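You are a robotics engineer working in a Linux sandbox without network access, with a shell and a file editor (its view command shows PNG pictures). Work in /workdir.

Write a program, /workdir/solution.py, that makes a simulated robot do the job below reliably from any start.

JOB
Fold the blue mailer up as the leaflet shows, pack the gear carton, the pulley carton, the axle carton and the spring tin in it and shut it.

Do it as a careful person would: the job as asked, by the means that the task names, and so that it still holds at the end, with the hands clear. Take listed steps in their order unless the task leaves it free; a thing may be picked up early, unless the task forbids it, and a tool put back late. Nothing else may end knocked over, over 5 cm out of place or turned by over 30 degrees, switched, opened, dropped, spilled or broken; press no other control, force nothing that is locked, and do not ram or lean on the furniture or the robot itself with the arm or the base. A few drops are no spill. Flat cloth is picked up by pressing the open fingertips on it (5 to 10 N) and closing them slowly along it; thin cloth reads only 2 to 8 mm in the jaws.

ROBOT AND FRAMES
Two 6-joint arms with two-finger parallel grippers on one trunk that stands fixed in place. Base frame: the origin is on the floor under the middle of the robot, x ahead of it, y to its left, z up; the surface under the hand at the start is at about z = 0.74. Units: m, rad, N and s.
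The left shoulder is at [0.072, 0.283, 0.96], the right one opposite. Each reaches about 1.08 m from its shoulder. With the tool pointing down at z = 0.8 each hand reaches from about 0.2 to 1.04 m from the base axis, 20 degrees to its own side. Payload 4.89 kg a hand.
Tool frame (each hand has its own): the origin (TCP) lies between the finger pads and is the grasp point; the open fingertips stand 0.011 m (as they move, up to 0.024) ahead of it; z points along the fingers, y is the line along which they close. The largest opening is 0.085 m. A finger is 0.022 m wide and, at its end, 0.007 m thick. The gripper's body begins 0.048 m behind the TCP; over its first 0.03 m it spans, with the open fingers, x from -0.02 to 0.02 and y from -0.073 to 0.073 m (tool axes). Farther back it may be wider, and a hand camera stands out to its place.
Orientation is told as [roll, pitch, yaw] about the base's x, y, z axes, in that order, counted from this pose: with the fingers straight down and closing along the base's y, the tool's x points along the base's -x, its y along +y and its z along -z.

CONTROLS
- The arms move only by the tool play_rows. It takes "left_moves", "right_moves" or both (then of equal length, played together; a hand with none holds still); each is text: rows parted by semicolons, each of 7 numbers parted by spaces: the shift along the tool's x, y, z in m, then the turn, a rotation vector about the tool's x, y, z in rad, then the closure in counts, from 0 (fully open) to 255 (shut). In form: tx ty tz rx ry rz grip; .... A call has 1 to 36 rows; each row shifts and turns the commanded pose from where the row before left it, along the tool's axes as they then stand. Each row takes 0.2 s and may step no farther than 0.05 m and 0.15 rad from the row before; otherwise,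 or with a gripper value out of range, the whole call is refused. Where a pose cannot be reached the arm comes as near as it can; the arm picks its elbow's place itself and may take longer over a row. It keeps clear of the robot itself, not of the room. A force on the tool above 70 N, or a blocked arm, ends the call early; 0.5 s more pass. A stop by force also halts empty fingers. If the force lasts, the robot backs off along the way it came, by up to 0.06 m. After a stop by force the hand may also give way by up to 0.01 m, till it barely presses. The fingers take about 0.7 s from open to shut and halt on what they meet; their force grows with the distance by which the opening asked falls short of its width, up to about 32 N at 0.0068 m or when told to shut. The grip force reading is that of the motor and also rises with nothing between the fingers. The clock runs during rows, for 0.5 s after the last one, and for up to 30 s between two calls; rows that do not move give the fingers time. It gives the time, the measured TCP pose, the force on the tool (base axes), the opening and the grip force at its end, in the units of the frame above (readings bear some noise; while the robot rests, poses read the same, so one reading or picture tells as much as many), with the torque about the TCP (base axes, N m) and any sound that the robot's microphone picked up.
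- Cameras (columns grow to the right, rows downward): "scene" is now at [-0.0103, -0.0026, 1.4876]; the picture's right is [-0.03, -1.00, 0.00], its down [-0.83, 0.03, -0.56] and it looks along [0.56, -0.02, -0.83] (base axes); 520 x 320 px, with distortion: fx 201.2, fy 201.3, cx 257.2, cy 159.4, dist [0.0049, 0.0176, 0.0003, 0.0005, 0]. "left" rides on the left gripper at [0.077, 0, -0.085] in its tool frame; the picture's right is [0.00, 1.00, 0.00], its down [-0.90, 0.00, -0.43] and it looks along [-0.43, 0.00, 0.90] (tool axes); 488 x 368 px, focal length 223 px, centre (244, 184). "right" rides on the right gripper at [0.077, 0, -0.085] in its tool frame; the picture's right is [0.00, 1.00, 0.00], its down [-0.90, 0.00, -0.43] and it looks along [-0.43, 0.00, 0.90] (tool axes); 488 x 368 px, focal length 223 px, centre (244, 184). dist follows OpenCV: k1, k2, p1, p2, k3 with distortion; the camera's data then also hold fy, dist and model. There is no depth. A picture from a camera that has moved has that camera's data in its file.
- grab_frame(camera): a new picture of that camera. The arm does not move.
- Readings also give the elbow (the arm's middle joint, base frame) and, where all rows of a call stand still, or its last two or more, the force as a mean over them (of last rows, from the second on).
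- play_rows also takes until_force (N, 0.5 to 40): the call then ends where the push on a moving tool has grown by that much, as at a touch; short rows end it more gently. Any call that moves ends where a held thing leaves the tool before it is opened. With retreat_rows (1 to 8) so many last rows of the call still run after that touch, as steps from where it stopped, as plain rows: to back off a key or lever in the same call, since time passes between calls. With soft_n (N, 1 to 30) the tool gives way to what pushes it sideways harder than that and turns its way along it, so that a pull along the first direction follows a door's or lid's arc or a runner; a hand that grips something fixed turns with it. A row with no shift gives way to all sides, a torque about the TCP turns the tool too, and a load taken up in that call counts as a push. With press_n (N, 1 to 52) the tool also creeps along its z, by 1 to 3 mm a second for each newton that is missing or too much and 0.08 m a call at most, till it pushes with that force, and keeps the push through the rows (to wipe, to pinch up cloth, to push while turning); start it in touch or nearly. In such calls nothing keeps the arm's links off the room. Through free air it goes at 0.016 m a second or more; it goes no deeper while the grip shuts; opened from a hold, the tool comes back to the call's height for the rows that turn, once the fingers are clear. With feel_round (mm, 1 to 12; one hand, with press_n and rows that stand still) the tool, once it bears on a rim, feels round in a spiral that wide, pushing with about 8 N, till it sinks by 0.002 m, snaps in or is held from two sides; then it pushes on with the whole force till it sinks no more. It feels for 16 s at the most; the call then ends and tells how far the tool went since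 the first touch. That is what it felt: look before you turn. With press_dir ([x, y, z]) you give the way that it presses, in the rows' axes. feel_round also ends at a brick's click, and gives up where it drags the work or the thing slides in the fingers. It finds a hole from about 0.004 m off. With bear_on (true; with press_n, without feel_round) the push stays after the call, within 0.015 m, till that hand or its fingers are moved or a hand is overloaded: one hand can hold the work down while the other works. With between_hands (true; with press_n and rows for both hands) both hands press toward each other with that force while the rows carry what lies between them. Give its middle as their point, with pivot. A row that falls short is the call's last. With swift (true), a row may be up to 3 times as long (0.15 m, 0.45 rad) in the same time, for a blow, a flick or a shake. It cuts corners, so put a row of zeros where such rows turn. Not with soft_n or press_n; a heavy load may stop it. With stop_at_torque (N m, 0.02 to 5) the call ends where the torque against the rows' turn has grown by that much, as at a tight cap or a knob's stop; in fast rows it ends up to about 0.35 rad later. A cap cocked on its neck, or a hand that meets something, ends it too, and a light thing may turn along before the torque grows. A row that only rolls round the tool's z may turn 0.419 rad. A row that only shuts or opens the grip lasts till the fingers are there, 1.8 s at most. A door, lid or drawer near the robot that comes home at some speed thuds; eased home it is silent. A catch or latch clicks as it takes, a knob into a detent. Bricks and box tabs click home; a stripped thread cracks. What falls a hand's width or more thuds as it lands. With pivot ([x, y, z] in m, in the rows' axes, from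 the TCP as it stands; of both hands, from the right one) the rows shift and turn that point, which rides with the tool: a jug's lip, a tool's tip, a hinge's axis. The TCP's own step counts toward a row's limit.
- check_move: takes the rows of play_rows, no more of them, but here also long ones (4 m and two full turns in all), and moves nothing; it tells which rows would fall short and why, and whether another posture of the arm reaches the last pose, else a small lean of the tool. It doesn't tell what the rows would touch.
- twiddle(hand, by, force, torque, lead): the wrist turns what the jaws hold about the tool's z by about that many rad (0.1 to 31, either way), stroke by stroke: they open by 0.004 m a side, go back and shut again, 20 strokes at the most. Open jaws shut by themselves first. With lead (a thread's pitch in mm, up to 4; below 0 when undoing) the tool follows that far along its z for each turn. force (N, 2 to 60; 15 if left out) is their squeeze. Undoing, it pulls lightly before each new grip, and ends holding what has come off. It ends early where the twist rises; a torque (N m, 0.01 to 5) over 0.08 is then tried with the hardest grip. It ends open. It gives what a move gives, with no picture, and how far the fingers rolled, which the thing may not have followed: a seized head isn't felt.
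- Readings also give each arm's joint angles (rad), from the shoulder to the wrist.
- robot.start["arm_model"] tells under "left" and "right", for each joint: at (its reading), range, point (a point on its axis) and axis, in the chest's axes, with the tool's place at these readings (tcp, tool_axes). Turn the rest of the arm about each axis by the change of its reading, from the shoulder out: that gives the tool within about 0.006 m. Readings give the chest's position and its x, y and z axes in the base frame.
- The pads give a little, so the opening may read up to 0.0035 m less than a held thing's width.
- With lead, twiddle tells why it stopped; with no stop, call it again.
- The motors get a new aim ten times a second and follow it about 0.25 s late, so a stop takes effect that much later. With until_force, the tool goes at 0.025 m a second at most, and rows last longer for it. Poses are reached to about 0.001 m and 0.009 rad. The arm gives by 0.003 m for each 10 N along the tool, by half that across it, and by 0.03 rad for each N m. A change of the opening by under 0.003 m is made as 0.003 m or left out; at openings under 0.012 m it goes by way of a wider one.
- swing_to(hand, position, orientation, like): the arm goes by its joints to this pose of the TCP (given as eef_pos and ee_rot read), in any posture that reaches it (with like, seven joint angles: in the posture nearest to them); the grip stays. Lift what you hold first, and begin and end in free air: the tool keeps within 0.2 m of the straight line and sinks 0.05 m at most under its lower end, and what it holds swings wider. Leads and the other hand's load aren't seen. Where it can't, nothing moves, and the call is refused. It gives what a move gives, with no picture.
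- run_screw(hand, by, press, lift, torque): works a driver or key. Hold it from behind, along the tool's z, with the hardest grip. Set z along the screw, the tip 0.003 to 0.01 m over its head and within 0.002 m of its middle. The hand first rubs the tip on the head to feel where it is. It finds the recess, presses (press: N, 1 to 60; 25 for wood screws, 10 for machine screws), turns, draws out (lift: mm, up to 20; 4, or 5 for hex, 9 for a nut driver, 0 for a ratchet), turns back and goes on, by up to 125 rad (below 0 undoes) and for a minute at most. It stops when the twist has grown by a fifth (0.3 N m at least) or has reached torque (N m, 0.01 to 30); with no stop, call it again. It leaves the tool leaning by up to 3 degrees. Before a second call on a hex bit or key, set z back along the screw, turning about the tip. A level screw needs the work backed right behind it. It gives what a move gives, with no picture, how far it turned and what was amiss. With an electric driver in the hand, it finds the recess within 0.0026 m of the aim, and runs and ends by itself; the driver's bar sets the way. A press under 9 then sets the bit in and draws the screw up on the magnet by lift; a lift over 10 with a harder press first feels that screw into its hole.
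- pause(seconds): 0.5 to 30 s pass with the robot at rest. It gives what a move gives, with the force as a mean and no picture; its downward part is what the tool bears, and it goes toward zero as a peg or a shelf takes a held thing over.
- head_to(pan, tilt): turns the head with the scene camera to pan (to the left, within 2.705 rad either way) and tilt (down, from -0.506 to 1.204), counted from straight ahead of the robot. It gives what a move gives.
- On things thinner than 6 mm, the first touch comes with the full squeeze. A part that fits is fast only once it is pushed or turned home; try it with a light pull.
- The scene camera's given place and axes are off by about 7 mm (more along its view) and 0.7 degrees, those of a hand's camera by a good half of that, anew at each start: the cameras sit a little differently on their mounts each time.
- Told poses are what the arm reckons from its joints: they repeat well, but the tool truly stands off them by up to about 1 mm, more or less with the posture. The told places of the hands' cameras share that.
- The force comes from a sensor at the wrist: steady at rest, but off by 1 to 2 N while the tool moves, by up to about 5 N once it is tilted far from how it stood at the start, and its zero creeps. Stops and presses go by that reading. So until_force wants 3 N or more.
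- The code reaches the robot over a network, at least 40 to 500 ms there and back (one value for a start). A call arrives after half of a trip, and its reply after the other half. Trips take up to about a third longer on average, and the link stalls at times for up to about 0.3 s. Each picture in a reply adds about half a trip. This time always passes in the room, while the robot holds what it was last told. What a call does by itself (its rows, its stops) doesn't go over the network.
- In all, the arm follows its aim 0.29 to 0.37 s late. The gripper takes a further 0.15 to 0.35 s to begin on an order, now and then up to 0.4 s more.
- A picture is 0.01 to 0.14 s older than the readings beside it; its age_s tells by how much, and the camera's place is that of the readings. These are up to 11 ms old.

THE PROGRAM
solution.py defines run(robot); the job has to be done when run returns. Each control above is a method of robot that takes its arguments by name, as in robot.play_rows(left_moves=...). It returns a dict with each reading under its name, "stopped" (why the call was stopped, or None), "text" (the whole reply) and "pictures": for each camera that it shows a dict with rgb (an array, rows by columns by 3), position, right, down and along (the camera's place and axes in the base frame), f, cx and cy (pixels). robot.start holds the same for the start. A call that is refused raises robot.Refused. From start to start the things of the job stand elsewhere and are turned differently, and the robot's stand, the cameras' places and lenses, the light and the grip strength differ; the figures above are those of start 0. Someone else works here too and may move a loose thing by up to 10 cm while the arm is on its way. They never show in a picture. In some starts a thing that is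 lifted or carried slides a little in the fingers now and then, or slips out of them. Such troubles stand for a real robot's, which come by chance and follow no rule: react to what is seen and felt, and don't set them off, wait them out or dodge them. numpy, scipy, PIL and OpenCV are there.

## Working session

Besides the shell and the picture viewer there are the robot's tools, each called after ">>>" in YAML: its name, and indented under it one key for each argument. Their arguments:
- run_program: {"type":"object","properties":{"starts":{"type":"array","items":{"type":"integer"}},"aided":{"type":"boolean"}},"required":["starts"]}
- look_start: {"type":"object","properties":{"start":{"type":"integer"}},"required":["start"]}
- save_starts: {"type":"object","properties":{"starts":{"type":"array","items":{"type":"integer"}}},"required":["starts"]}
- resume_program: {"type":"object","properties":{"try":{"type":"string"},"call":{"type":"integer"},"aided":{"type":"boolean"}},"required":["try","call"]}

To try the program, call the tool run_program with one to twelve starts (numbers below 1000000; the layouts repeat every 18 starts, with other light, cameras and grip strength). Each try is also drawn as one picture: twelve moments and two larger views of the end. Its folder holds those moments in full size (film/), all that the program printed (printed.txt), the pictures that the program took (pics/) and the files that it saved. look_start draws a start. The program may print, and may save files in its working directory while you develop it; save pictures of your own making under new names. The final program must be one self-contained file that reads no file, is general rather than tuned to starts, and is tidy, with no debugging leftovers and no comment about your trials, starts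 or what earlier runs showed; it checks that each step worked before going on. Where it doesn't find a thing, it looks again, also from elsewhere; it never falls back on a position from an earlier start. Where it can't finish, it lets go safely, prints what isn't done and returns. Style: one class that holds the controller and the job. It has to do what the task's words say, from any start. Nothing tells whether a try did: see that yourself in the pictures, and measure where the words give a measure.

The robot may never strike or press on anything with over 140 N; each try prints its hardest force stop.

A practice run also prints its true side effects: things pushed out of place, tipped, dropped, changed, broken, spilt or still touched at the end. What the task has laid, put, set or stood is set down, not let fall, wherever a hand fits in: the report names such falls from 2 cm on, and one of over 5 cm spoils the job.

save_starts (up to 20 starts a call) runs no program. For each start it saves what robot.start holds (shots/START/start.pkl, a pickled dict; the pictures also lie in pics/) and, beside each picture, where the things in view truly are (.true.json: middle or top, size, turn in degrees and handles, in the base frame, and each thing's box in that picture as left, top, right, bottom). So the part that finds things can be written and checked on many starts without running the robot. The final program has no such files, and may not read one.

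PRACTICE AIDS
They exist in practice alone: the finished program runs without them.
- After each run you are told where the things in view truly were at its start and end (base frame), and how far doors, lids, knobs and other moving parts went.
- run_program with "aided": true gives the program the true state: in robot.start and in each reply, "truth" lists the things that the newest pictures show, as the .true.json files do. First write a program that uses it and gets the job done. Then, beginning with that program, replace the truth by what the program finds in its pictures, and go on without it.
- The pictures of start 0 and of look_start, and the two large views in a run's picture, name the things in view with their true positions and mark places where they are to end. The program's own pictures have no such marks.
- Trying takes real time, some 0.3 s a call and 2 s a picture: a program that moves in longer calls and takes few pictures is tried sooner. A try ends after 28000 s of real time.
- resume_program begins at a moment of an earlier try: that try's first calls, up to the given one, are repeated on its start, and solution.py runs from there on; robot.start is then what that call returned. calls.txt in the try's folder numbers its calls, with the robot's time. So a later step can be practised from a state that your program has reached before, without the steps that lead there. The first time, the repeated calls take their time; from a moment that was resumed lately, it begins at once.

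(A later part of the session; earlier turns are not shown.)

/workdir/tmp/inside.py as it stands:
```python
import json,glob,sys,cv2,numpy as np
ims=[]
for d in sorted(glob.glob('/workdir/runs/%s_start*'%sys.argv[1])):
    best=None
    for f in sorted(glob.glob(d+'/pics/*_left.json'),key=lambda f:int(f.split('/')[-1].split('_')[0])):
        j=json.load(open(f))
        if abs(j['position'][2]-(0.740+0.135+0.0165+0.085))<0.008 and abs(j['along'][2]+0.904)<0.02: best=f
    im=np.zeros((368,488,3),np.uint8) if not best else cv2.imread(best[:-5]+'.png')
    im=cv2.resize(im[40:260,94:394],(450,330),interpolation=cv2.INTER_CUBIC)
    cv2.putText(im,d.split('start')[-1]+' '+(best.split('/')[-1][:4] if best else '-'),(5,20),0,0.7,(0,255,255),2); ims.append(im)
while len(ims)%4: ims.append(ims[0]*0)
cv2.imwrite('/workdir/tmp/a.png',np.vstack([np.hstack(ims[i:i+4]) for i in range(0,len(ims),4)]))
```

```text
truly, at the end (base frame, m): blue mailer left wall top middle [0.596, 0.158, 0.804], turned to 92.9 degrees (shut 90.0, open 0.0); blue mailer right wall top middle [0.602, -0.053, 0.804], turned to 93.2 degrees (shut 90.0, open 0.0); blue mailer left lid wing middle [0.597, 0.148, 0.779], turned to 92.8 degrees (shut 90.0, open 0.0); blue mailer left outer wall middle [0.596, 0.161, 0.773], turned to 89.6 degrees (shut 90.0, open 0.0); blue mailer right outer wall middle [0.602, -0.056, 0.773], turned to 89.6 degrees (shut 90.0, open 0.0); blue mailer right lid wing middle [0.602, -0.043, 0.779], turned to 93.1 degrees (shut 90.0, open 0.0); blue mailer left inner wall middle [0.596, 0.154, 0.773], turned to 86.4 degrees (shut 90.0, open 0.0); blue mailer right inner wall middle [0.602, -0.049, 0.773], turned to 86.1 degrees (shut 90.0, open 0.0); blue mailer lid middle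 [0.6, 0.053, 0.802], turned to 91.5 degrees (shut 90.0, open 0.0); blue mailer front wall middle [0.537, 0.051, 0.773], turned to 89.3 degrees (shut 90.0, open 0.0); red magnet middle [0.82, -0.332, 0.759], turned -45.0 degrees; leaflet middle [0.932, 0.269, 0.873], turned -44.0 degrees; steel yoke ring middle [0.902, -0.265, 0.756], turned 135.0 degrees
truly, parts that move: blue mailer front wall turns from 90 (shut) to 0 (open) degrees: 0 at the start, 0 to 155.3 on the way, 89.3 at the end; blue mailer right front ear turns from 90 (shut) to 0 (open) degrees: -0 at the start, -54.2 to 150.4 on the way, 89.5 at the end; blue mailer right outer wall turns from 90 (shut) to 0 (open) degrees: 0 at the start, 0 to 90.4 on the way, 89.6 at the end; blue mailer back wall turns from 90 (shut) to 0 (open) degrees: -0 at the start, -1.5 to 150.7 on the way, 90.7 at the end; blue mailer left front ear turns from 90 (shut) to 0 (open) degrees: -0 at the start, -54.2 to 151.6 on the way, 89.5 at the end; blue mailer left outer wall turns from 90 (shut) to 0 (open) degrees: 0 at the start, -2.2 to 90.4 on the way, 89.6 at the end; blue mailer right wall top turns from 90 (shut) to 0 (open) degrees: 0 at the start, 0 to 99 on the way, 93.2 at the end; blue mailer left lid wing turns from 90 (shut) to 0 (open) degrees: 0 at the start, -0.6 to 155.8 on the way, 92.8 at the end
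Mishap in packing the gear carton: the jaws did not close on the gear carton.
The mailer is folded, packed and shut.

start 174: the program ran to its end; ended at 1490 s after 679 calls; force stops 0; side effects: none; picture: runs/060_start174/film.png
truly, at the start (base frame, m): blue mailer middle [0.594, -0.22, 0.741], turned -50.0 degrees; gear carton middle [0.317, -0.022, 0.749], turned 157.0 degrees; blue mailer inside top [0.597, -0.217, 0.743], turned -50.0 degrees; pulley carton middle [0.395, 0.058, 0.749], turned 95.0 degrees; axle carton middle [0.591, 0.035, 0.748], turned 36.0 degrees; spring tin middle [0.627, 0.149, 0.749], turned 159.0 degrees; blue mailer front wall middle [0.522, -0.279, 0.741], turned to 0.0 degrees (shut 90.0, open 0.0); leaflet middle [0.916, 0.135, 0.873], turned -45.0 degrees; blue mailer right front ear middle [0.608, -0.38, 0.741], turned to -0.0 degrees (shut 90.0, open 0.0); blue mailer left front ear middle [0.439, -0.176, 0.741], turned to -0.0 degrees (shut 90.0, open 0.0); blue mailer right outer wall middle [0.683, -0.327, 0.741], turned to 0.0 degrees (shut 90.0, open 0.0); blue mailer left lid wing middle [0.659, -0.008, 0.741], turned to 0.0 degrees (shut 90.0, open 0.0); blue mailer right wall top middle [0.705, -0.354, 0.741], turned to 0.0 degrees (shut 90.0, open 0.0); blue mailer right inner wall middle [0.727, -0.381, 0.741], turned to 0.0 degrees (shut 90.0, open 0.0); blue mailer left outer wall middle [0.504, -0.112, 0.741], turned to 0.0 degrees (shut 90.0, open 0.0); blue mailer back wall middle [0.665, -0.16, 0.741], turned to -0.0 degrees (shut 90.0, open 0.0)
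truly, at the end (base frame, m): blue mailer left wall top middle [0.513, -0.071, 0.804], turned to 92.2 degrees (shut 90.0, open 0.0); blue mailer right wall top middle [0.628, -0.247, 0.804], turned to 93.5 degrees (shut 90.0, open 0.0); blue mailer left lid wing middle [0.519, -0.078, 0.779], turned to 93.4 degrees (shut 90.0, open 0.0); blue mailer left outer wall middle [0.511, -0.068, 0.773], turned to 89.6 degrees (shut 90.0, open 0.0); blue mailer right lid wing middle [0.624, -0.239, 0.779], turned to 90.6 degrees (shut 90.0, open 0.0); blue mailer right outer wall middle [0.63, -0.25, 0.773], turned to 89.6 degrees (shut 90.0, open 0.0); blue mailer left inner wall middle [0.515, -0.074, 0.773], turned to 87.1 degrees (shut 90.0, open 0.0); blue mailer right inner wall middle [0.626, -0.244, 0.773], turned to 85.8 degrees (shut 90.0, open 0.0); blue mailer lid middle [0.571, -0.158, 0.802], turned to 91.5 degrees (shut 90.0, open 0.0); blue mailer front wall middle [0.519, -0.193, 0.773], turned to 89.5 degrees (shut 90.0, open 0.0); blue mailer back wall middle [0.621, -0.125, 0.773], turned to 90.7 degrees (shut 90.0, open 0.0); red magnet middle [0.82, -0.473, 0.759], turned -45.0 degrees; steel yoke ring middle [0.902, -0.407, 0.756], turned 135.0 degrees
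truly, parts that move: blue mailer front wall turns from 90 (shut) to 0 (open) degrees: 0 at the start, 0 to 154.7 on the way, 89.5 at the end; blue mailer right front ear turns from 90 (shut) to 0 (open) degrees: -0 at the start, -52.6 to 148.4 on the way, 89.5 at the end; blue mailer left front ear turns from 90 (shut) to 0 (open) degrees: -0 at the start, -52.6 to 151.9 on the way, 89.5 at the end; blue mailer right outer wall turns from 90 (shut) to 0 (open) degrees: 0 at the start, 0 to 90.4 on the way, 89.6 at the end; blue mailer left lid wing turns from 90 (shut) to 0 (open) degrees: 0 at the start, -0.6 to 156.7 on the way, 93.4 at the end; blue mailer right wall top turns from 90 (shut) to 0 (open) degrees: 0 at the start, 0 to 99.3 on the way, 93.5 at the end; blue mailer right inner wall turns from 90 (shut) to 0 (open) degrees: 0 at the start, -0.1 to 107.9 on the way, 85.8 at the end; blue mailer left outer wall turns from 90 (shut) to 0 (open) degrees: 0 at the start, -4.5 to 90.4 on the way, 89.6 at the end
Mishap in folding the left back ear: the fold did not stay.
Mishap in packing the pulley carton: the pulley carton slipped out of the jaws.
Mishap in packing the axle carton: the axle carton slipped out of the jaws.
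The mailer is folded, packed and shut.

start 175: the program ran to its end; ended at 1570 s after 645 calls; force stops 0; side effects: none; picture: runs/060_start175/film.png
truly, at the start (base frame, m): blue mailer middle [0.518, -0.184, 0.741], turned 56.0 degrees; gear carton middle [0.389, 0.186, 0.749], turned -100.0 degrees; blue mailer inside top [0.514, -0.182, 0.743], turned 56.0 degrees; pulley carton middle [0.469, 0.108, 0.749], turned 94.0 degrees; axle carton middle [0.716, 0.067, 0.748], turned -11.0 degrees; spring tin middle [0.579, 0.166, 0.749], turned 99.0 degrees; blue mailer front wall middle [0.595, -0.236, 0.741], turned to 0.0 degrees (shut 90.0, open 0.0); blue mailer left front ear middle [0.52, -0.345, 0.741], turned to -0.0 degrees (shut 90.0, open 0.0); blue mailer left outer wall middle [0.44, -0.3, 0.741], turned to 0.0 degrees (shut 90.0, open 0.0); blue mailer right front ear middle [0.668, -0.125, 0.741], turned to -0.0 degrees (shut 90.0, open 0.0); blue mailer left wall top middle [0.42, -0.329, 0.741], turned to 0.0 degrees (shut 90.0, open 0.0); blue mailer left inner wall middle [0.401, -0.358, 0.741], turned to 0.0 degrees (shut 90.0, open 0.0); blue mailer back wall middle [0.44, -0.132, 0.741], turned to -0.0 degrees (shut 90.0, open 0.0); blue mailer right outer wall middle [0.596, -0.068, 0.741], turned to 0.0 degrees (shut 90.0, open 0.0); blue mailer left back ear middle [0.368, -0.243, 0.741], turned to 0.0 degrees (shut 90.0, open 0.0); steel yoke ring middle [0.5, -0.525, 0.756], turned 90.0 degrees
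truly, at the end (base frame, m): blue mailer right wall top middle [0.505, -0.266, 0.804], turned to 93.5 degrees (shut 90.0, open 0.0); blue mailer left wall top middle [0.468, -0.059, 0.804], turned to 92.4 degrees (shut 90.0, open 0.0); blue mailer right lid wing middle [0.504, -0.257, 0.779], turned to 92.8 degrees (shut 90.0, open 0.0); blue mailer right outer wall middle [0.506, -0.27, 0.773], turned to 89.6 degrees (shut 90.0, open 0.0); blue mailer left lid wing middle [0.471, -0.068, 0.779], turned to 92.0 degrees (shut 90.0, open 0.0); blue mailer left outer wall middle [0.468, -0.056, 0.773], turned to 89.6 degrees (shut 90.0, open 0.0); blue mailer right inner wall middle [0.504, -0.263, 0.773], turned to 85.9 degrees (shut 90.0, open 0.0); blue mailer left inner wall middle [0.469, -0.063, 0.773], turned to 86.9 degrees (shut 90.0, open 0.0); blue mailer lid middle [0.488, -0.163, 0.802], turned to 91.5 degrees (shut 90.0, open 0.0); blue mailer front wall middle [0.426, -0.174, 0.773], turned to 89.4 degrees (shut 90.0, open 0.0); red magnet middle [0.395, -0.514, 0.759], turned -90.0 degrees; steel yoke ring middle [0.5, -0.525, 0.756], turned 90.0 degrees; blue mailer back wall middle [0.547, -0.152, 0.773], turned to 90.7 degrees (shut 90.0, open 0.0); blue magnet middle [0.395, -0.589, 0.759], turned -90.0 degrees; brown bearing bridge middle [0.62, -0.565, 0.744], turned -90.0 degrees; motor foot middle [0.5, -0.69, 0.786], turned -90.0 degrees
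truly, parts that move: blue mailer front wall turns from 90 (shut) to 0 (open) degrees: 0 at the start, 0 to 153.4 on the way, 89.4 at the end; blue mailer left front ear turns from 90 (shut) to 0 (open) degrees: -0 at the start, -47.4 to 149.3 on the way, 89.5 at the end; blue mailer left outer wall turns from 90 (shut) to 0 (open) degrees: 0 at the start, -4.1 to 90.4 on the way, 89.6 at the end; blue mailer right front ear turns from 90 (shut) to 0 (open) degrees: -0 at the start, -47.4 to 149.3 on the way, 89.5 at the end; blue mailer left wall top turns from 90 (shut) to 0 (open) degrees: 0 at the start, -1.6 to 98.7 on the way, 92.4 at the end; blue mailer left inner wall turns from 90 (shut) to 0 (open) degrees: 0 at the start, 0 to 108.9 on the way, 86.9 at the end; blue mailer back wall turns from 90 (shut) to 0 (open) degrees: -0 at the start, -1.6 to 151.7 on the way, 90.7 at the end; blue mailer right outer wall turns from 90 (shut) to 0 (open) degrees: 0 at the start, 0 to 90 on the way, 89.6 at the end
The mailer is folded, packed and shut.

start 176: the program ran to its end; ended at 995 s after 591 calls; force stops 0; side effects: none; picture: runs/060_start176/film.png
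truly, at the start (base frame, m): blue mailer middle [0.349, -0.142, 0.741], turned -81.0 degrees; gear carton middle [0.299, 0.157, 0.749], turned 118.0 degrees; blue mailer inside top [0.353, -0.141, 0.743], turned -81.0 degrees; pulley carton middle [0.57, 0.079, 0.749], turned -95.0 degrees; axle carton middle [0.424, 0.188, 0.748], turned -32.0 degrees; spring tin middle [0.443, 0.083, 0.749], turned 1.0 degrees; leaflet middle [0.774, -0.093, 0.873], turned -87.0 degrees; blue mailer tuck flap middle [0.618, -0.101, 0.741], turned to -0.0 degrees (shut 90.0, open 0.0); blue mailer right lid wing middle [0.551, -0.233, 0.741], turned to 0.0 degrees (shut 90.0, open 0.0); blue mailer lid middle [0.532, -0.114, 0.741], turned to -0.0 degrees (shut 90.0, open 0.0); blue mailer right back ear middle [0.46, -0.259, 0.741], turned to 0.0 degrees (shut 90.0, open 0.0); blue mailer back wall middle [0.441, -0.128, 0.741], turned to -0.0 degrees (shut 90.0, open 0.0); blue mailer left lid wing middle [0.514, 0.005, 0.741], turned to 0.0 degrees (shut 90.0, open 0.0); door lever middle [0.922, 0.411, 1.021], turned to -0.0 degrees (shut 0.0, open 40.0); blue mailer right outer wall middle [0.37, -0.28, 0.741], turned to 0.0 degrees (shut 90.0, open 0.0); blue mailer left back ear middle [0.42, 0.003, 0.741], turned to 0.0 degrees (shut 90.0, open 0.0)
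truly, at the end (base frame, m): blue mailer right wall top middle [0.459, -0.24, 0.804], turned to 93.3 degrees (shut 90.0, open 0.0); blue mailer left wall top middle [0.419, -0.033, 0.804], turned to 92.2 degrees (shut 90.0, open 0.0); blue mailer right lid wing middle [0.459, -0.232, 0.779], turned to 89.0 degrees (shut 90.0, open 0.0); blue mailer right outer wall middle [0.46, -0.243, 0.773], turned to 89.6 degrees (shut 90.0, open 0.0); blue mailer left outer wall middle [0.419, -0.03, 0.773], turned to 89.6 degrees (shut 90.0, open 0.0); blue mailer left lid wing middle [0.422, -0.042, 0.779], turned to 93.1 degrees (shut 90.0, open 0.0); blue mailer right inner wall middle [0.459, -0.236, 0.773], turned to 86.1 degrees (shut 90.0, open 0.0); blue mailer left inner wall middle [0.42, -0.037, 0.773], turned to 87.2 degrees (shut 90.0, open 0.0); blue mailer lid middle [0.44, -0.136, 0.802], turned to 91.4 degrees (shut 90.0, open 0.0); blue mailer front wall middle [0.379, -0.148, 0.773], turned to 89.3 degrees (shut 90.0, open 0.0); blue mailer back wall middle [0.499, -0.125, 0.773], turned to 90.8 degrees (shut 90.0, open 0.0); steel yoke ring middle [0.4, -0.525, 0.756], turned 90.0 degrees; red magnet middle [0.295, -0.514, 0.759], turned -90.0 degrees; brown bearing bridge middle [0.52, -0.565, 0.744], turned -90.0 degrees; blue magnet middle [0.295, -0.589, 0.759], turned -90.0 degrees; motor foot middle [0.4, -0.69, 0.786], turned -90.0 degrees
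truly, parts that move: blue mailer tuck flap turns from 90 (shut) to 0 (open) degrees: -0 at the start, -0 to 104.6 on the way, 88.2 at the end; blue mailer right lid wing turns from 90 (shut) to 0 (open) degrees: 0 at the start, -0.2 to 154.9 on the way, 89 at the end; blue mailer lid turns from 90 (shut) to 0 (open) degrees: -0 at the start, -55.1 to 91.4 on the way, 91.4 at the end; blue mailer right back ear turns from 90 (shut) to 0 (open) degrees: 0 at the start, -15.8 to 151.2 on the way, 89.5 at the end; blue mailer back wall turns from 90 (shut) to 0 (open) degrees: -0 at the start, -1.5 to 150.6 on the way, 90.8 at the end; blue mailer left lid wing turns from 90 (shut) to 0 (open) degrees: 0 at the start, -0.7 to 156.7 on the way, 93.1 at the end; door lever turns from 0 (shut) to 40 (open) degrees: -0 at the start, -0 to -0 on the way, -0 at the end; blue mailer right outer wall turns from 90 (shut) to 0 (open) degrees: 0 at the start, 0 to 90.3 on the way, 89.6 at the end
Mishap in folding the left wing: the fold did not stay.
The mailer is folded, packed and shut.

start 177: the program ran to its end; ended at 1221 s after 669 calls; force stops 0; side effects: none; picture: runs/060_start177/film.png
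truly, at the start (base frame, m): blue mailer middle [0.399, -0.192, 0.741], turned -119.0 degrees; gear carton middle [0.332, 0.199, 0.749], turned -160.0 degrees; blue mailer inside top [0.402, -0.194, 0.743], turned -119.0 degrees; pulley carton middle [0.576, 0.093, 0.749], turned -114.0 degrees; axle carton middle [0.434, 0.115, 0.748], turned -23.0 degrees; spring tin middle [0.255, 0.09, 0.749], turned -114.0 degrees; door lever middle [0.922, 0.411, 1.021], turned to -0.0 degrees (shut 0.0, open 40.0); leaflet middle [0.796, -0.183, 0.873], turned -89.0 degrees; blue mailer tuck flap middle [0.637, -0.324, 0.741], turned to -0.0 degrees (shut 90.0, open 0.0); blue mailer lid middle [0.56, -0.282, 0.741], turned to -0.0 degrees (shut 90.0, open 0.0); blue mailer left lid wing middle [0.619, -0.177, 0.741], turned to 0.0 degrees (shut 90.0, open 0.0); blue mailer right lid wing middle [0.502, -0.387, 0.741], turned to 0.0 degrees (shut 90.0, open 0.0); blue mailer back wall middle [0.48, -0.237, 0.741], turned to -0.0 degrees (shut 90.0, open 0.0); blue mailer left back ear middle [0.543, -0.121, 0.741], turned to 0.0 degrees (shut 90.0, open 0.0); brown bearing bridge middle [0.52, -0.565, 0.744], turned -90.0 degrees; leaflet middle [0.719, -0.69, 0.873], turned -90.0 degrees
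truly, at the end (base frame, m): blue mailer left wall top middle [0.458, -0.063, 0.804], turned to 92.5 degrees (shut 90.0, open 0.0); blue mailer right wall top middle [0.476, -0.272, 0.804], turned to 93.2 degrees (shut 90.0, open 0.0); blue mailer left lid wing middle [0.46, -0.072, 0.779], turned to 91.8 degrees (shut 90.0, open 0.0); blue mailer left outer wall middle [0.458, -0.059, 0.773], turned to 89.6 degrees (shut 90.0, open 0.0); blue mailer right lid wing middle [0.476, -0.263, 0.779], turned to 93.0 degrees (shut 90.0, open 0.0); blue mailer right outer wall middle [0.476, -0.276, 0.773], turned to 89.6 degrees (shut 90.0, open 0.0); blue mailer left inner wall middle [0.459, -0.067, 0.773], turned to 86.8 degrees (shut 90.0, open 0.0); blue mailer right inner wall middle [0.476, -0.269, 0.773], turned to 86.2 degrees (shut 90.0, open 0.0); blue mailer lid middle [0.468, -0.168, 0.802], turned to 91.5 degrees (shut 90.0, open 0.0); blue mailer front wall middle [0.406, -0.173, 0.773], turned to 89.5 degrees (shut 90.0, open 0.0); steel yoke ring middle [0.4, -0.525, 0.756], turned 90.0 degrees; red magnet middle [0.295, -0.514, 0.759], turned -90.0 degrees; blue mailer back wall middle [0.528, -0.163, 0.773], turned to 90.7 degrees (shut 90.0, open 0.0); brown bearing bridge middle [0.52, -0.565, 0.744], turned -90.0 degrees; blue magnet middle [0.295, -0.589, 0.759], turned -90.0 degrees; motor foot middle [0.4, -0.69, 0.786], turned -90.0 degrees
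truly, parts that move: door lever turns from 0 (shut) to 40 (open) degrees: -0 at the start, -0 to -0 on the way, -0 at the end; blue mailer tuck flap turns from 90 (shut) to 0 (open) degrees: -0 at the start, -0.5 to 100.8 on the way, 88.1 at the end; blue mailer lid turns from 90 (shut) to 0 (open) degrees: -0 at the start, -55.8 to 91.5 on the way, 91.5 at the end; blue mailer left lid wing turns from 90 (shut) to 0 (open) degrees: 0 at the start, -0.8 to 154.6 on the way, 91.8 at the end; blue mailer right lid wing turns from 90 (shut) to 0 (open) degrees: 0 at the start, -0.6 to 156.7 on the way, 93 at the end; blue mailer back wall turns from 90 (shut) to 0 (open) degrees: -0 at the start, -1.6 to 151.9 on the way, 90.7 at the end; blue mailer left back ear turns from 90 (shut) to 0 (open) degrees: 0 at the start, -43 to 152 on the way, 89.6 at the end; blue mailer right back ear turns from 90 (shut) to 0 (open) degrees: 0 at the start, -18.6 to 153.2 on the way, 89.5 at the end
The mailer is folded, packed and shut.

start 178: the program ran to its end; ended at 1567 s after 805 calls; force stops 0; side effects: none; picture: runs/060_start178/film.png
truly, at the start (base frame, m): blue mailer middle [0.605, -0.155, 0.741], turned -49.0 degrees; gear carton middle [0.35, -0.013, 0.749], turned -25.0 degrees; blue mailer inside top [0.608, -0.152, 0.743], turned -49.0 degrees; pulley carton middle [0.559, 0.129, 0.749], turned 110.0 degrees; axle carton middle [0.434, 0.101, 0.748], turned -19.0 degrees; spring tin middle [0.587, 0.222, 0.749], turned -103.0 degrees; blue mailer right wall top middle [0.721, -0.286, 0.741], turned to 0.0 degrees (shut 90.0, open 0.0); blue mailer right inner wall middle [0.743, -0.312, 0.741], turned to 0.0 degrees (shut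 90.0, open 0.0); blue mailer right outer wall middle [0.698, -0.26, 0.741], turned to 0.0 degrees (shut 90.0, open 0.0); blue mailer right front ear middle [0.624, -0.315, 0.741], turned to -0.0 degrees (shut 90.0, open 0.0); blue mailer right back ear middle [0.762, -0.194, 0.741], turned to 0.0 degrees (shut 90.0, open 0.0); red magnet middle [0.82, -0.473, 0.759], turned -45.0 degrees; blue mailer front wall middle [0.536, -0.216, 0.741], turned to 0.0 degrees (shut 90.0, open 0.0); steel yoke ring middle [0.902, -0.407, 0.756], turned 135.0 degrees; blue mailer left lid wing middle [0.665, 0.058, 0.741], turned to 0.0 degrees (shut 90.0, open 0.0); blue mailer back wall middle [0.675, -0.094, 0.741], turned to -0.0 degrees (shut 90.0, open 0.0)
truly, at the end (base frame, m): blue mailer left wall top middle [0.514, -0.071, 0.804], turned to 92.2 degrees (shut 90.0, open 0.0); blue mailer right wall top middle [0.639, -0.24, 0.804], turned to 93.4 degrees (shut 90.0, open 0.0); blue mailer left outer wall middle [0.512, -0.068, 0.773], turned to 89.6 degrees (shut 90.0, open 0.0); blue mailer left lid wing middle [0.521, -0.078, 0.779], turned to 94.0 degrees (shut 90.0, open 0.0); blue mailer right outer wall middle [0.641, -0.243, 0.773], turned to 89.6 degrees (shut 90.0, open 0.0); blue mailer right lid wing middle [0.634, -0.232, 0.779], turned to 93.8 degrees (shut 90.0, open 0.0); blue mailer left inner wall middle [0.516, -0.074, 0.773], turned to 87.1 degrees (shut 90.0, open 0.0); blue mailer right inner wall middle [0.637, -0.237, 0.773], turned to 86.0 degrees (shut 90.0, open 0.0); blue mailer lid middle [0.577, -0.155, 0.802], turned to 91.5 degrees (shut 90.0, open 0.0); blue mailer front wall middle [0.527, -0.192, 0.773], turned to 89.3 degrees (shut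 90.0, open 0.0); blue mailer back wall middle [0.626, -0.119, 0.773], turned to 90.7 degrees (shut 90.0, open 0.0); steel yoke ring middle [0.902, -0.407, 0.756], turned 135.0 degrees; brown bearing bridge middle [1.015, -0.35, 0.744], turned -45.0 degrees
truly, parts that move: blue mailer right wall top turns from 90 (shut) to 0 (open) degrees: 0 at the start, -0.3 to 99.2 on the way, 93.4 at the end; blue mailer right inner wall turns from 90 (shut) to 0 (open) degrees: 0 at the start, -0.1 to 110 on the way, 86 at the end; blue mailer right outer wall turns from 90 (shut) to 0 (open) degrees: 0 at the start, 0 to 90.2 on the way, 89.6 at the end; blue mailer right front ear turns from 90 (shut) to 0 (open) degrees: -0 at the start, -53.6 to 150.6 on the way, 89.5 at the end; blue mailer right back ear turns from 90 (shut) to 0 (open) degrees: 0 at the start, -34.6 to 151.3 on the way, 89.5 at the end; blue mailer front wall turns from 90 (shut) to 0 (open) degrees: 0 at the start, 0 to 155 on the way, 89.3 at the end; blue mailer left lid wing turns from 90 (shut) to 0 (open) degrees: 0 at the start, -0.8 to 158 on the way, 94 at the end; blue mailer back wall turns from 90 (shut) to 0 (open) degrees: -0 at the start, -1.5 to 149.8 on the way, 90.7 at the end
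Mishap in raising the front wall: the fold did not stay.
Mishap in squaring the back wall: the axle carton slipped out of the jaws.
Mishap in rolling the left wall: the edge of the left side slipped off the fingertip.
Mishap in packing the pulley carton: the jaws did not close on the pulley carton.
Mishap in packing the pulley carton: there is no room to take the pulley carton.
Mishap in packing the spring tin: the spring tin slipped out of the jaws.
The mailer is folded, packed and shut.

start 179: the program ran to its end; ended at 1093 s after 590 calls; force stops 0; side effects: none; picture: runs/060_start179/film.png
truly, at the start (base frame, m): blue mailer middle [0.641, -0.185, 0.741], turned -50.0 degrees; gear carton middle [0.388, -0.051, 0.749], turned 14.0 degrees; blue mailer inside top [0.644, -0.183, 0.743], turned -50.0 degrees; pulley carton middle [0.378, 0.073, 0.749], turned 45.0 degrees; axle carton middle [0.432, 0.202, 0.748], turned -108.0 degrees; spring tin middle [0.466, 0.111, 0.749], turned -35.0 degrees; blue mailer right front ear middle [0.655, -0.346, 0.741], turned to -0.0 degrees (shut 90.0, open 0.0); blue mailer front wall middle [0.57, -0.245, 0.741], turned to 0.0 degrees (shut 90.0, open 0.0); blue mailer right outer wall middle [0.731, -0.293, 0.741], turned to 0.0 degrees (shut 90.0, open 0.0); blue mailer right wall top middle [0.753, -0.32, 0.741], turned to 0.0 degrees (shut 90.0, open 0.0); leaflet middle [0.831, 0.212, 0.873], turned -41.0 degrees; blue mailer right inner wall middle [0.775, -0.346, 0.741], turned to 0.0 degrees (shut 90.0, open 0.0); red magnet middle [0.784, -0.438, 0.759], turned -45.0 degrees; blue mailer right back ear middle [0.796, -0.229, 0.741], turned to 0.0 degrees (shut 90.0, open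 0.0); blue mailer back wall middle [0.713, -0.126, 0.741], turned to -0.0 degrees (shut 90.0, open 0.0); steel yoke ring middle [0.866, -0.371, 0.756], turned 135.0 degrees
truly, at the end (base frame, m): blue mailer left wall top middle [0.511, -0.096, 0.804], turned to 91.7 degrees (shut 90.0, open 0.0); blue mailer right wall top middle [0.655, -0.25, 0.804], turned to 93.5 degrees (shut 90.0, open 0.0); blue mailer left lid wing middle [0.518, -0.102, 0.779], turned to 92.9 degrees (shut 90.0, open 0.0); blue mailer left outer wall middle [0.509, -0.093, 0.773], turned to 89.6 degrees (shut 90.0, open 0.0); blue mailer right outer wall middle [0.657, -0.252, 0.773], turned to 89.6 degrees (shut 90.0, open 0.0); blue mailer right lid wing middle [0.649, -0.242, 0.779], turned to 93.3 degrees (shut 90.0, open 0.0); blue mailer left inner wall middle [0.514, -0.098, 0.773], turned to 87.6 degrees (shut 90.0, open 0.0); blue mailer right inner wall middle [0.652, -0.247, 0.773], turned to 85.8 degrees (shut 90.0, open 0.0); blue mailer lid middle [0.584, -0.172, 0.802], turned to 91.5 degrees (shut 90.0, open 0.0); blue mailer front wall middle [0.538, -0.215, 0.773], turned to 89.6 degrees (shut 90.0, open 0.0); red magnet middle [0.784, -0.438, 0.759], turned -45.0 degrees; blue mailer back wall middle [0.628, -0.131, 0.773], turned to 90.7 degrees (shut 90.0, open 0.0); steel yoke ring middle [0.866, -0.371, 0.756], turned 135.0 degrees; brown bearing bridge middle [0.979, -0.315, 0.744], turned -45.0 degrees; motor foot middle [0.983, -0.488, 0.786], turned -45.0 degrees
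truly, parts that move: blue mailer right front ear turns from 90 (shut) to 0 (open) degrees: -0 at the start, -50 to 152.7 on the way, 89.5 at the end; blue mailer front wall turns from 90 (shut) to 0 (open) degrees: 0 at the start, 0 to 154.1 on the way, 89.6 at the end; blue mailer right outer wall turns from 90 (shut) to 0 (open) degrees: 0 at the start, 0 to 90.4 on the way, 89.6 at the end; blue mailer right wall top turns from 90 (shut) to 0 (open) degrees: 0 at the start, 0 to 99.3 on the way, 93.5 at the end; blue mailer right inner wall turns from 90 (shut) to 0 (open) degrees: 0 at the start, 0 to 109.4 on the way, 85.8 at the end; blue mailer right back ear turns from 90 (shut) to 0 (open) degrees: 0 at the start, -16.9 to 148.5 on the way, 89.5 at the end; blue mailer back wall turns from 90 (shut) to 0 (open) degrees: -0 at the start, -0.1 to 151 on the way, 90.7 at the end; blue mailer left front ear turns from 90 (shut) to 0 (open) degrees: -0 at the start, -50 to 152.4 on the way, 89.5 at the end
The mailer is folded, packed and shut.
```

```bash
cd /workdir; python3 tmp/inside.py 060; cp tmp/a.png tmp/inside060.png; cat tmp/pp.py; cat runs/060_start170/calls.txt | awk '{printf "%s:%s:%s ", $1,$2,substr($4,1,1)}' | tr ' ' '\n' | sed -n '270,420p' | tr '\n' ' '; ls runs/060_start170/pics | grep png | sed -n '40,120p' | tr '\n' ' '
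```

```text
import sys,glob,cv2,numpy as np
d=sys.argv[1]; ims=[]
for n in sys.argv[2:]:
    f=glob.glob('/workdir/runs/%s/pics/%03d_*.png'%(d,int(n)))[0]; im=cv2.imread(f)
    if 'scene' in f: im=im[40:280,100:420]
    im=cv2.resize(im,(640,480),interpolation=cv2.INTER_CUBIC); cv2.putText(im,f.split('/')[-1],(5,20),0,0.7,(0,255,255),2); ims.append(im)
while len(ims)%3: ims.append(ims[0]*0)
cv2.imwrite('/workdir/tmp/a.png',np.vstack([np.hstack(ims[i:i+3]) for i in range(0,len(ims),3)]))
270:557.5:g 271:557.7:g 272:559.0:p 273:560.0:p 274:560.2:g 275:560.5:g 276:560.8:g 277:563.0:p 278:564.6:p 279:567.2:p 280:568.9:p 281:569.0:g 282:569.3:g 283:569.6:g 284:572.1:p 285:573.6:p 286:580.5:p 287:582.0:p 288:583.0:p 289:584.0:p 290:585.0:p 291:587.6:p 292:589.8:p 293:595.0:p 294:597.4:p 295:599.0:p 296:600.1:p 297:606.3:p 298:614.3:p 299:616.3:p 300:618.3:p 301:621.0:p 302:624.4:p 303:625.6:p 304:627.0:p 305:629.2:p 306:630.8:p 307:632.8:p 308:633.8:p 309:636.3:p 310:636.5:g 311:636.7:g 312:637.0:g 313:640.7:p 314:643.2:p 315:643.4:g 316:643.6:g 317:643.9:g 318:645.4:g 319:645.6:g 320:645.9:g 321:648.6:p 322:650.8:p 323:650.9:g 324:651.2:g 325:651.5:g 326:653.7:p 327:655.3:p 328:658.0:p 329:659.6:p 330:659.8:g 331:660.0:g 332:660.3:g 333:662.9:p 334:664.0:p 335:669.1:p 336:676.9:p 337:678.9:p 338:680.9:p 339:682.9:p 340:685.8:p 341:687.1:p 342:688.5:p 343:690.5:p 344:692.1:p 345:694.4:p 346:695.4:p 347:697.8:p 348:698.0:g 349:698.3:g 350:698.5:g 351:702.5:p 352:704.9:p 353:705.1:g 354:705.4:g 355:705.6:g 356:707.0:g 357:707.3:g 358:707.5:g 359:710.2:p 360:712.4:p 361:712.6:g 362:712.8:g 363:713.1:g 364:715.3:p 365:716.9:p 366:719.5:p 367:721.1:p 368:721.3:g 369:721.6:g 370:721.9:g 371:724.5:p 372:725.8:p 373:730.6:p 374:738.7:p 375:740.6:p 376:742.8:p 377:744.8:p 378:747.7:p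 379:748.9:p 380:750.3:p 381:752.3:p 382:753.9:p 383:756.0:p 384:757.0:p 385:759.4:p 386:759.5:g 387:759.8:g 388:760.1:g 389:763.8:p 390:766.8:p 391:767.0:g 392:767.3:g 393:767.5:g 394:768.8:g 395:769.1:g 396:769.3:g 397:772.0:p 398:774.2:p 399:774.4:g 400:774.6:g 401:774.8:g 402:777.0:p 403:778.7:p 404:781.3:p 405:782.9:p 406:783.1:g 407:783.4:g 408:783.6:g 409:786.2:p 410:787.4:p 411:792.2:p 412:800.2:p 413:802.2:p 414:804.2:p 415:806.2:p 416:809.1:p 417:810.3:p 418:811.7:p 419:814.1:p 420:815.7:p 126_left.png 127_right.png 131_scene.png 132_left.png 133_right.png 136_scene.png 137_left.png 138_right.png 142_scene.png 143_left.png 144_right.png 154_scene.png 155_left.png 156_right.png 165_scene.png 166_left.png 167_right.png 171_scene.png 172_left.png 173_right.png 184_scene.png 185_left.png 186_right.png 190_scene.png 191_left.png 192_right.png 197_scene.png 198_left.png 199_right.png 207_scene.png 208_left.png 209_right.png 216_scene.png 217_left.png 218_right.png 222_scene.png 223_left.png 224_right.png 227_scene.png 228_left.png 229_right.png 234_scene.png 235_left.png 236_right.png 244_scene.png 245_left.png 246_right.png 252_scene.png 253_left.png 254_right.png 295_scene.png 296_left.png 297_right.png 301_scene.png 302_left.png 303_right.png 306_scene.png 307_left.png 308_right.png 313_scene.png 314_left.png 315_right.png 344_scene.png 345_left.png 346_right.png 349_scene.png 350_left.png 351_right.png 352_scene.png 353_left.png 354_right.png 357_scene.png 358_left.png 359_right.png 364_scene.png 365_left.png 366_right.png 383_scene.png 384_left.png 385_right.png 388_scene.png 
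```

View /workdir/tmp/inside060.png

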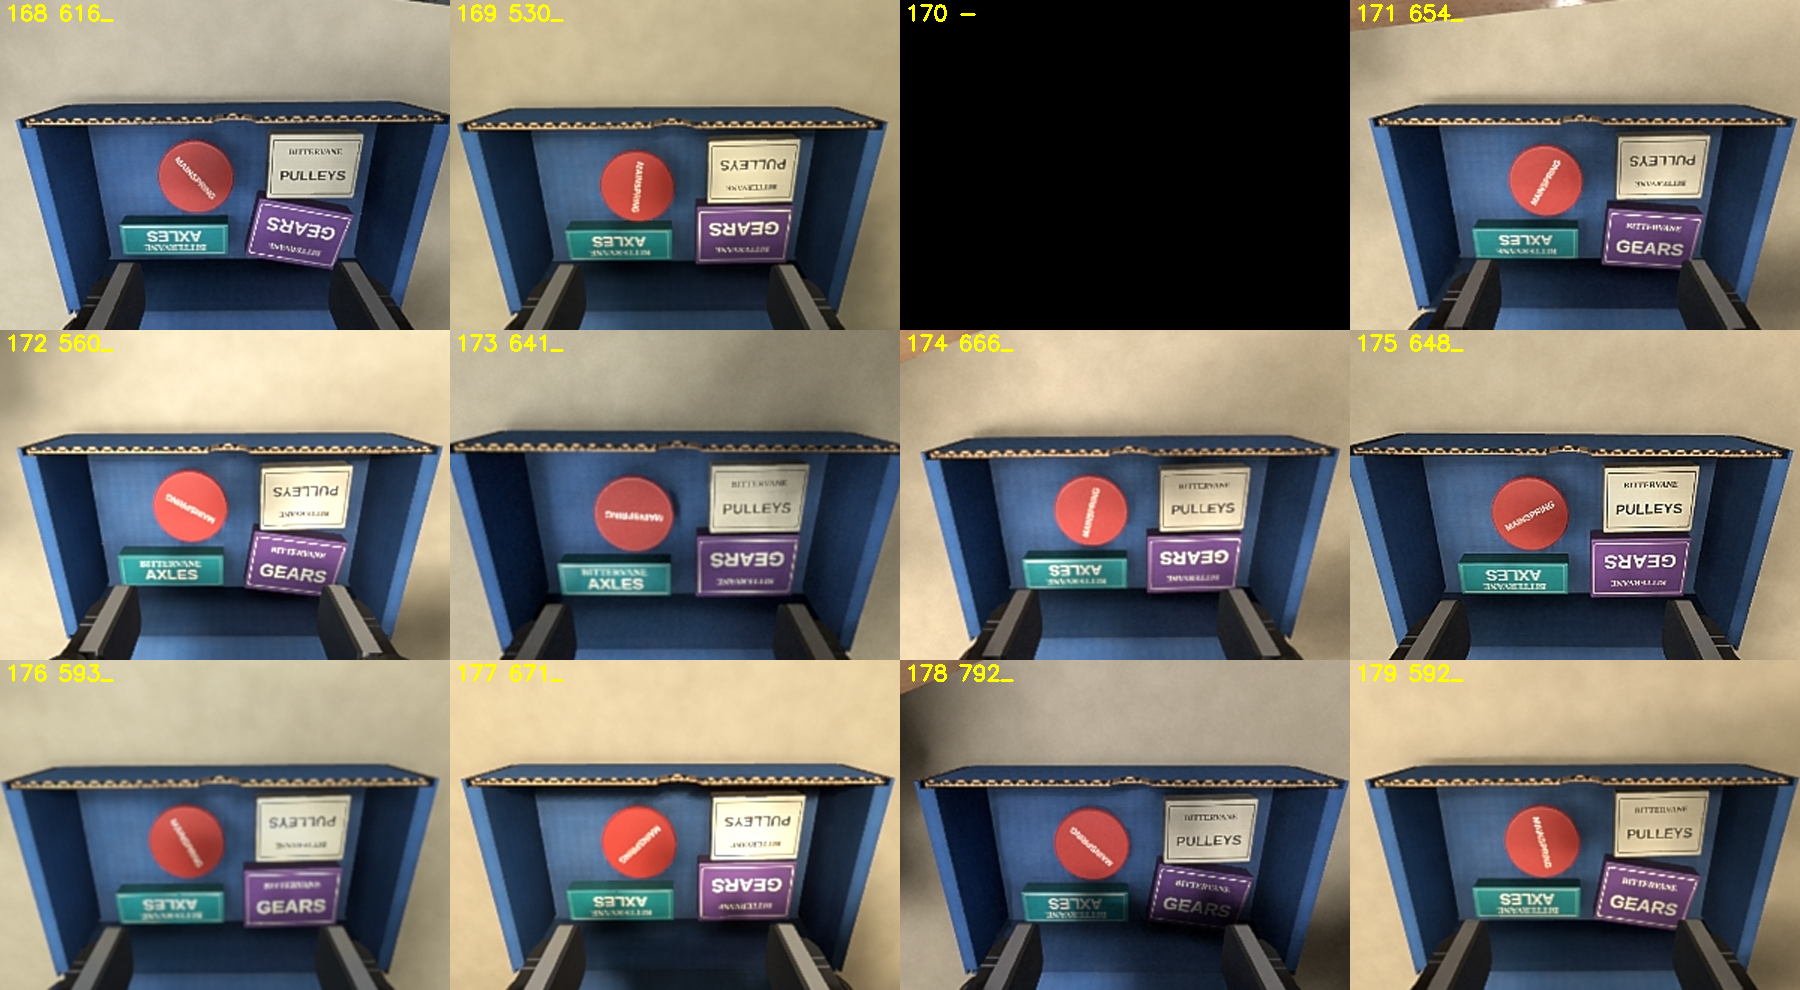

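View /workdir/runs/060_start170/film.png

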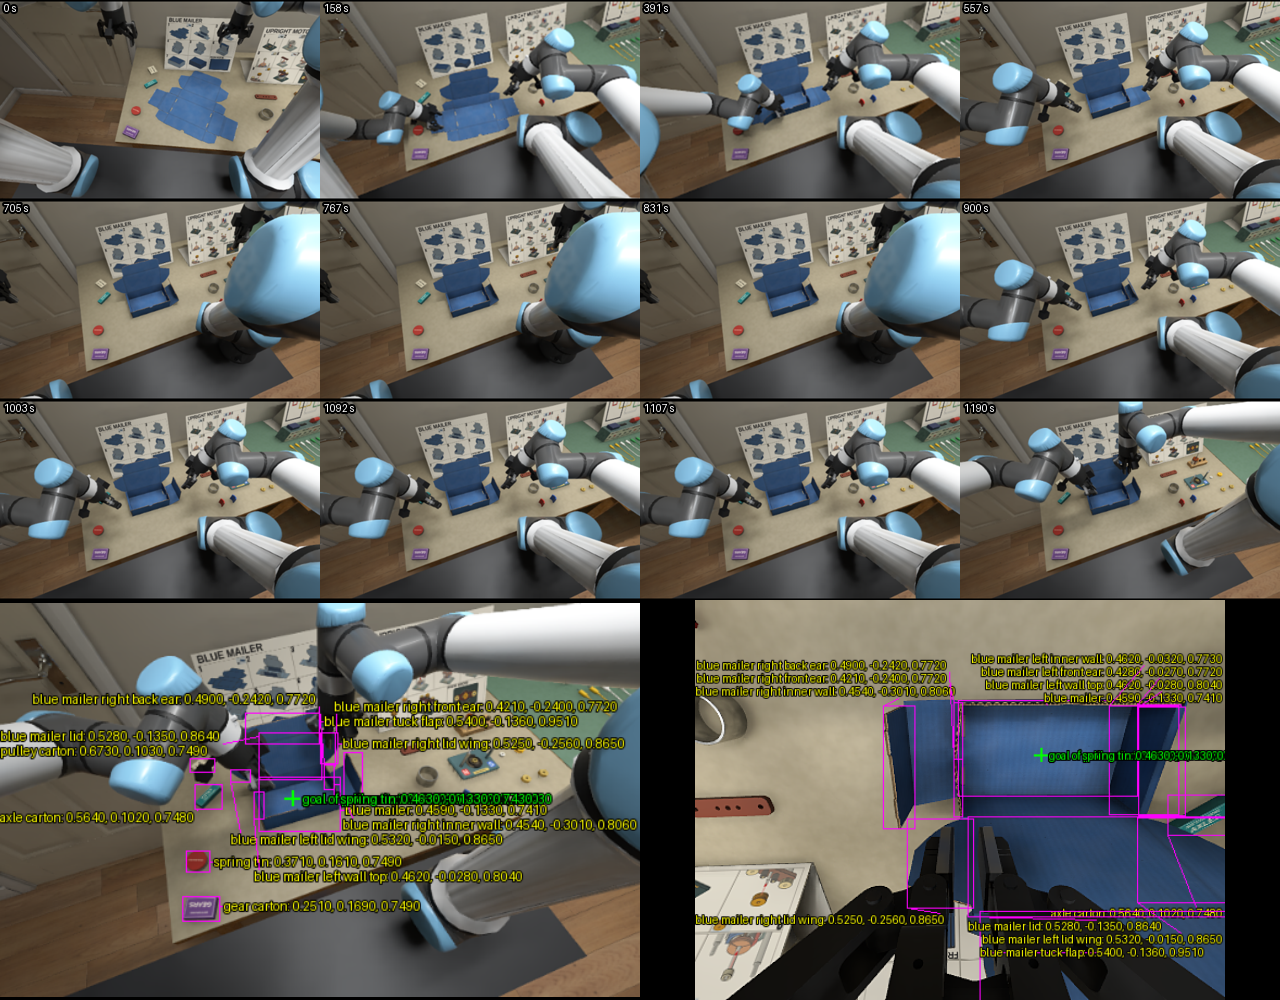

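```bash
cd /workdir; ls runs/060_start170/pics | grep right.png | sed -n '30,80p' | tr '\n' ' '; python3 tmp/pp.py 060_start170 315 346 359 385 424 463; cat tmp/t9.py; cat tmp/m150.py
```

```text
246_right.png 254_right.png 297_right.png 303_right.png 308_right.png 315_right.png 346_right.png 351_right.png 354_right.png 359_right.png 366_right.png 385_right.png 390_right.png 393_right.png 398_right.png 405_right.png 424_right.png 429_right.png 432_right.png 437_right.png 444_right.png 462_right.png 467_right.png 470_right.png 475_right.png 482_right.png 501_right.png 506_right.png 509_right.png 514_right.png 521_right.png 559_right.png 564_right.png 567_right.png 572_right.png 579_right.png 617_right.png 622_right.png 625_right.png 630_right.png 637_right.png exec(open('/workdir/tmp/lib.py').read())
ims=[]
for a in sys.argv[1:]:
    d,n,c=a.split(':'); R=load(glob.glob(f'runs/{d}*/trk{int(n):04d}.pkl')[0]); J=Job(); J.state=R['after']
    for st in (R['after'],{**R['after'],**R['true']}):
        for k in c: ims.append(draw(J,R['views']['slr'.index(k)],st))
    print({k:round(v,1) for k,v in R['after'].items() if isinstance(k,tuple)}); print({k:round(v,1) for k,v in R['before'].items() if not isinstance(k,tuple)},R['args'])
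sheet(ims,2,size=(800,604))
exec(open('/workdir/tmp/lib.py').read())
ims=[]
for d in sys.argv[1:]:
    d='/workdir/runs/'+d; J=ck('/workdir/runs/051_start110',19); st={k:(0.0 if isinstance(k,tuple) else v) for k,v in J.state.items()}
    fs=sorted(glob.glob(d+'/pics/*.png'),key=lambda f:int(f.split('/')[-1].split('_')[0])); 
    i=max(i for i,f in enumerate(fs) if 'left' in f and (j:=json.load(open(f[:-4]+'.json'))) and abs(j['position'][2]-0.9765)<0.008 and abs(j['along'][2]+0.904)<0.02)
    j=json.load(open(fs[i][:-4]+'.json')); r=vec(*j['right']); yaw=heading(-r); o=1000*vec(*j['position'])-turn(z=yaw)@(0,-92,0)
    st.update(x=o[0],y=o[1],yaw=yaw,z=739.8); J.state=st
    views=[fake(J,f,70 if k==i else 85) for k,f in list(enumerate(fs))[i-1:i+8] if 'scene' not in f]
    sp={**{(c,k):(3 if k<3 else .5) for c in(LEFT,RIGHT) for k in range(6)},'x':5,'y':5,'yaw':2,**{k:5 for k in CREASES}}
    f=J.fit(views,st,sp,(12,8,5,3,2,2)); J.state=f.state
    out=[]
    for n,it in ITEMS.items():
        p=J.spot_item(n,views[:1],J.to_base(vec(*it.slot,0)),35,21)
        out.append(n[0]+(' none' if p is None else '(%.0f %.0f %.0f)'%(*J.to_mailer(vec(*p[:2],0))[:2],wrap(2*(p[2]-J.state['yaw']))/2)))
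    print(d[-3:],'%.2f'%f.share,' '.join('%s=%.0f'%(k,J.state[k]) for k in('front','back','lid','tuck','left wing','right wing')),*out)
    ims+=[draw(J,v,J.state) for v in views[2:4]]
sheet(ims[:4],2,size=(800,604))Traceback (most recent call last):
  File "/workdir/tmp/pp.py", line 4, in <module>
    f=glob.glob('/workdir/runs/%s/pics/%03d_*.png'%(d,int(n)))[0]; im=cv2.imread(f)
      ~~~~~~~~~~~~~~~~~~~~~~~~~~~~~~~~~~~~~~~~~~~~~~~~~~~~~~~~^^^
IndexError: list index out of range
```

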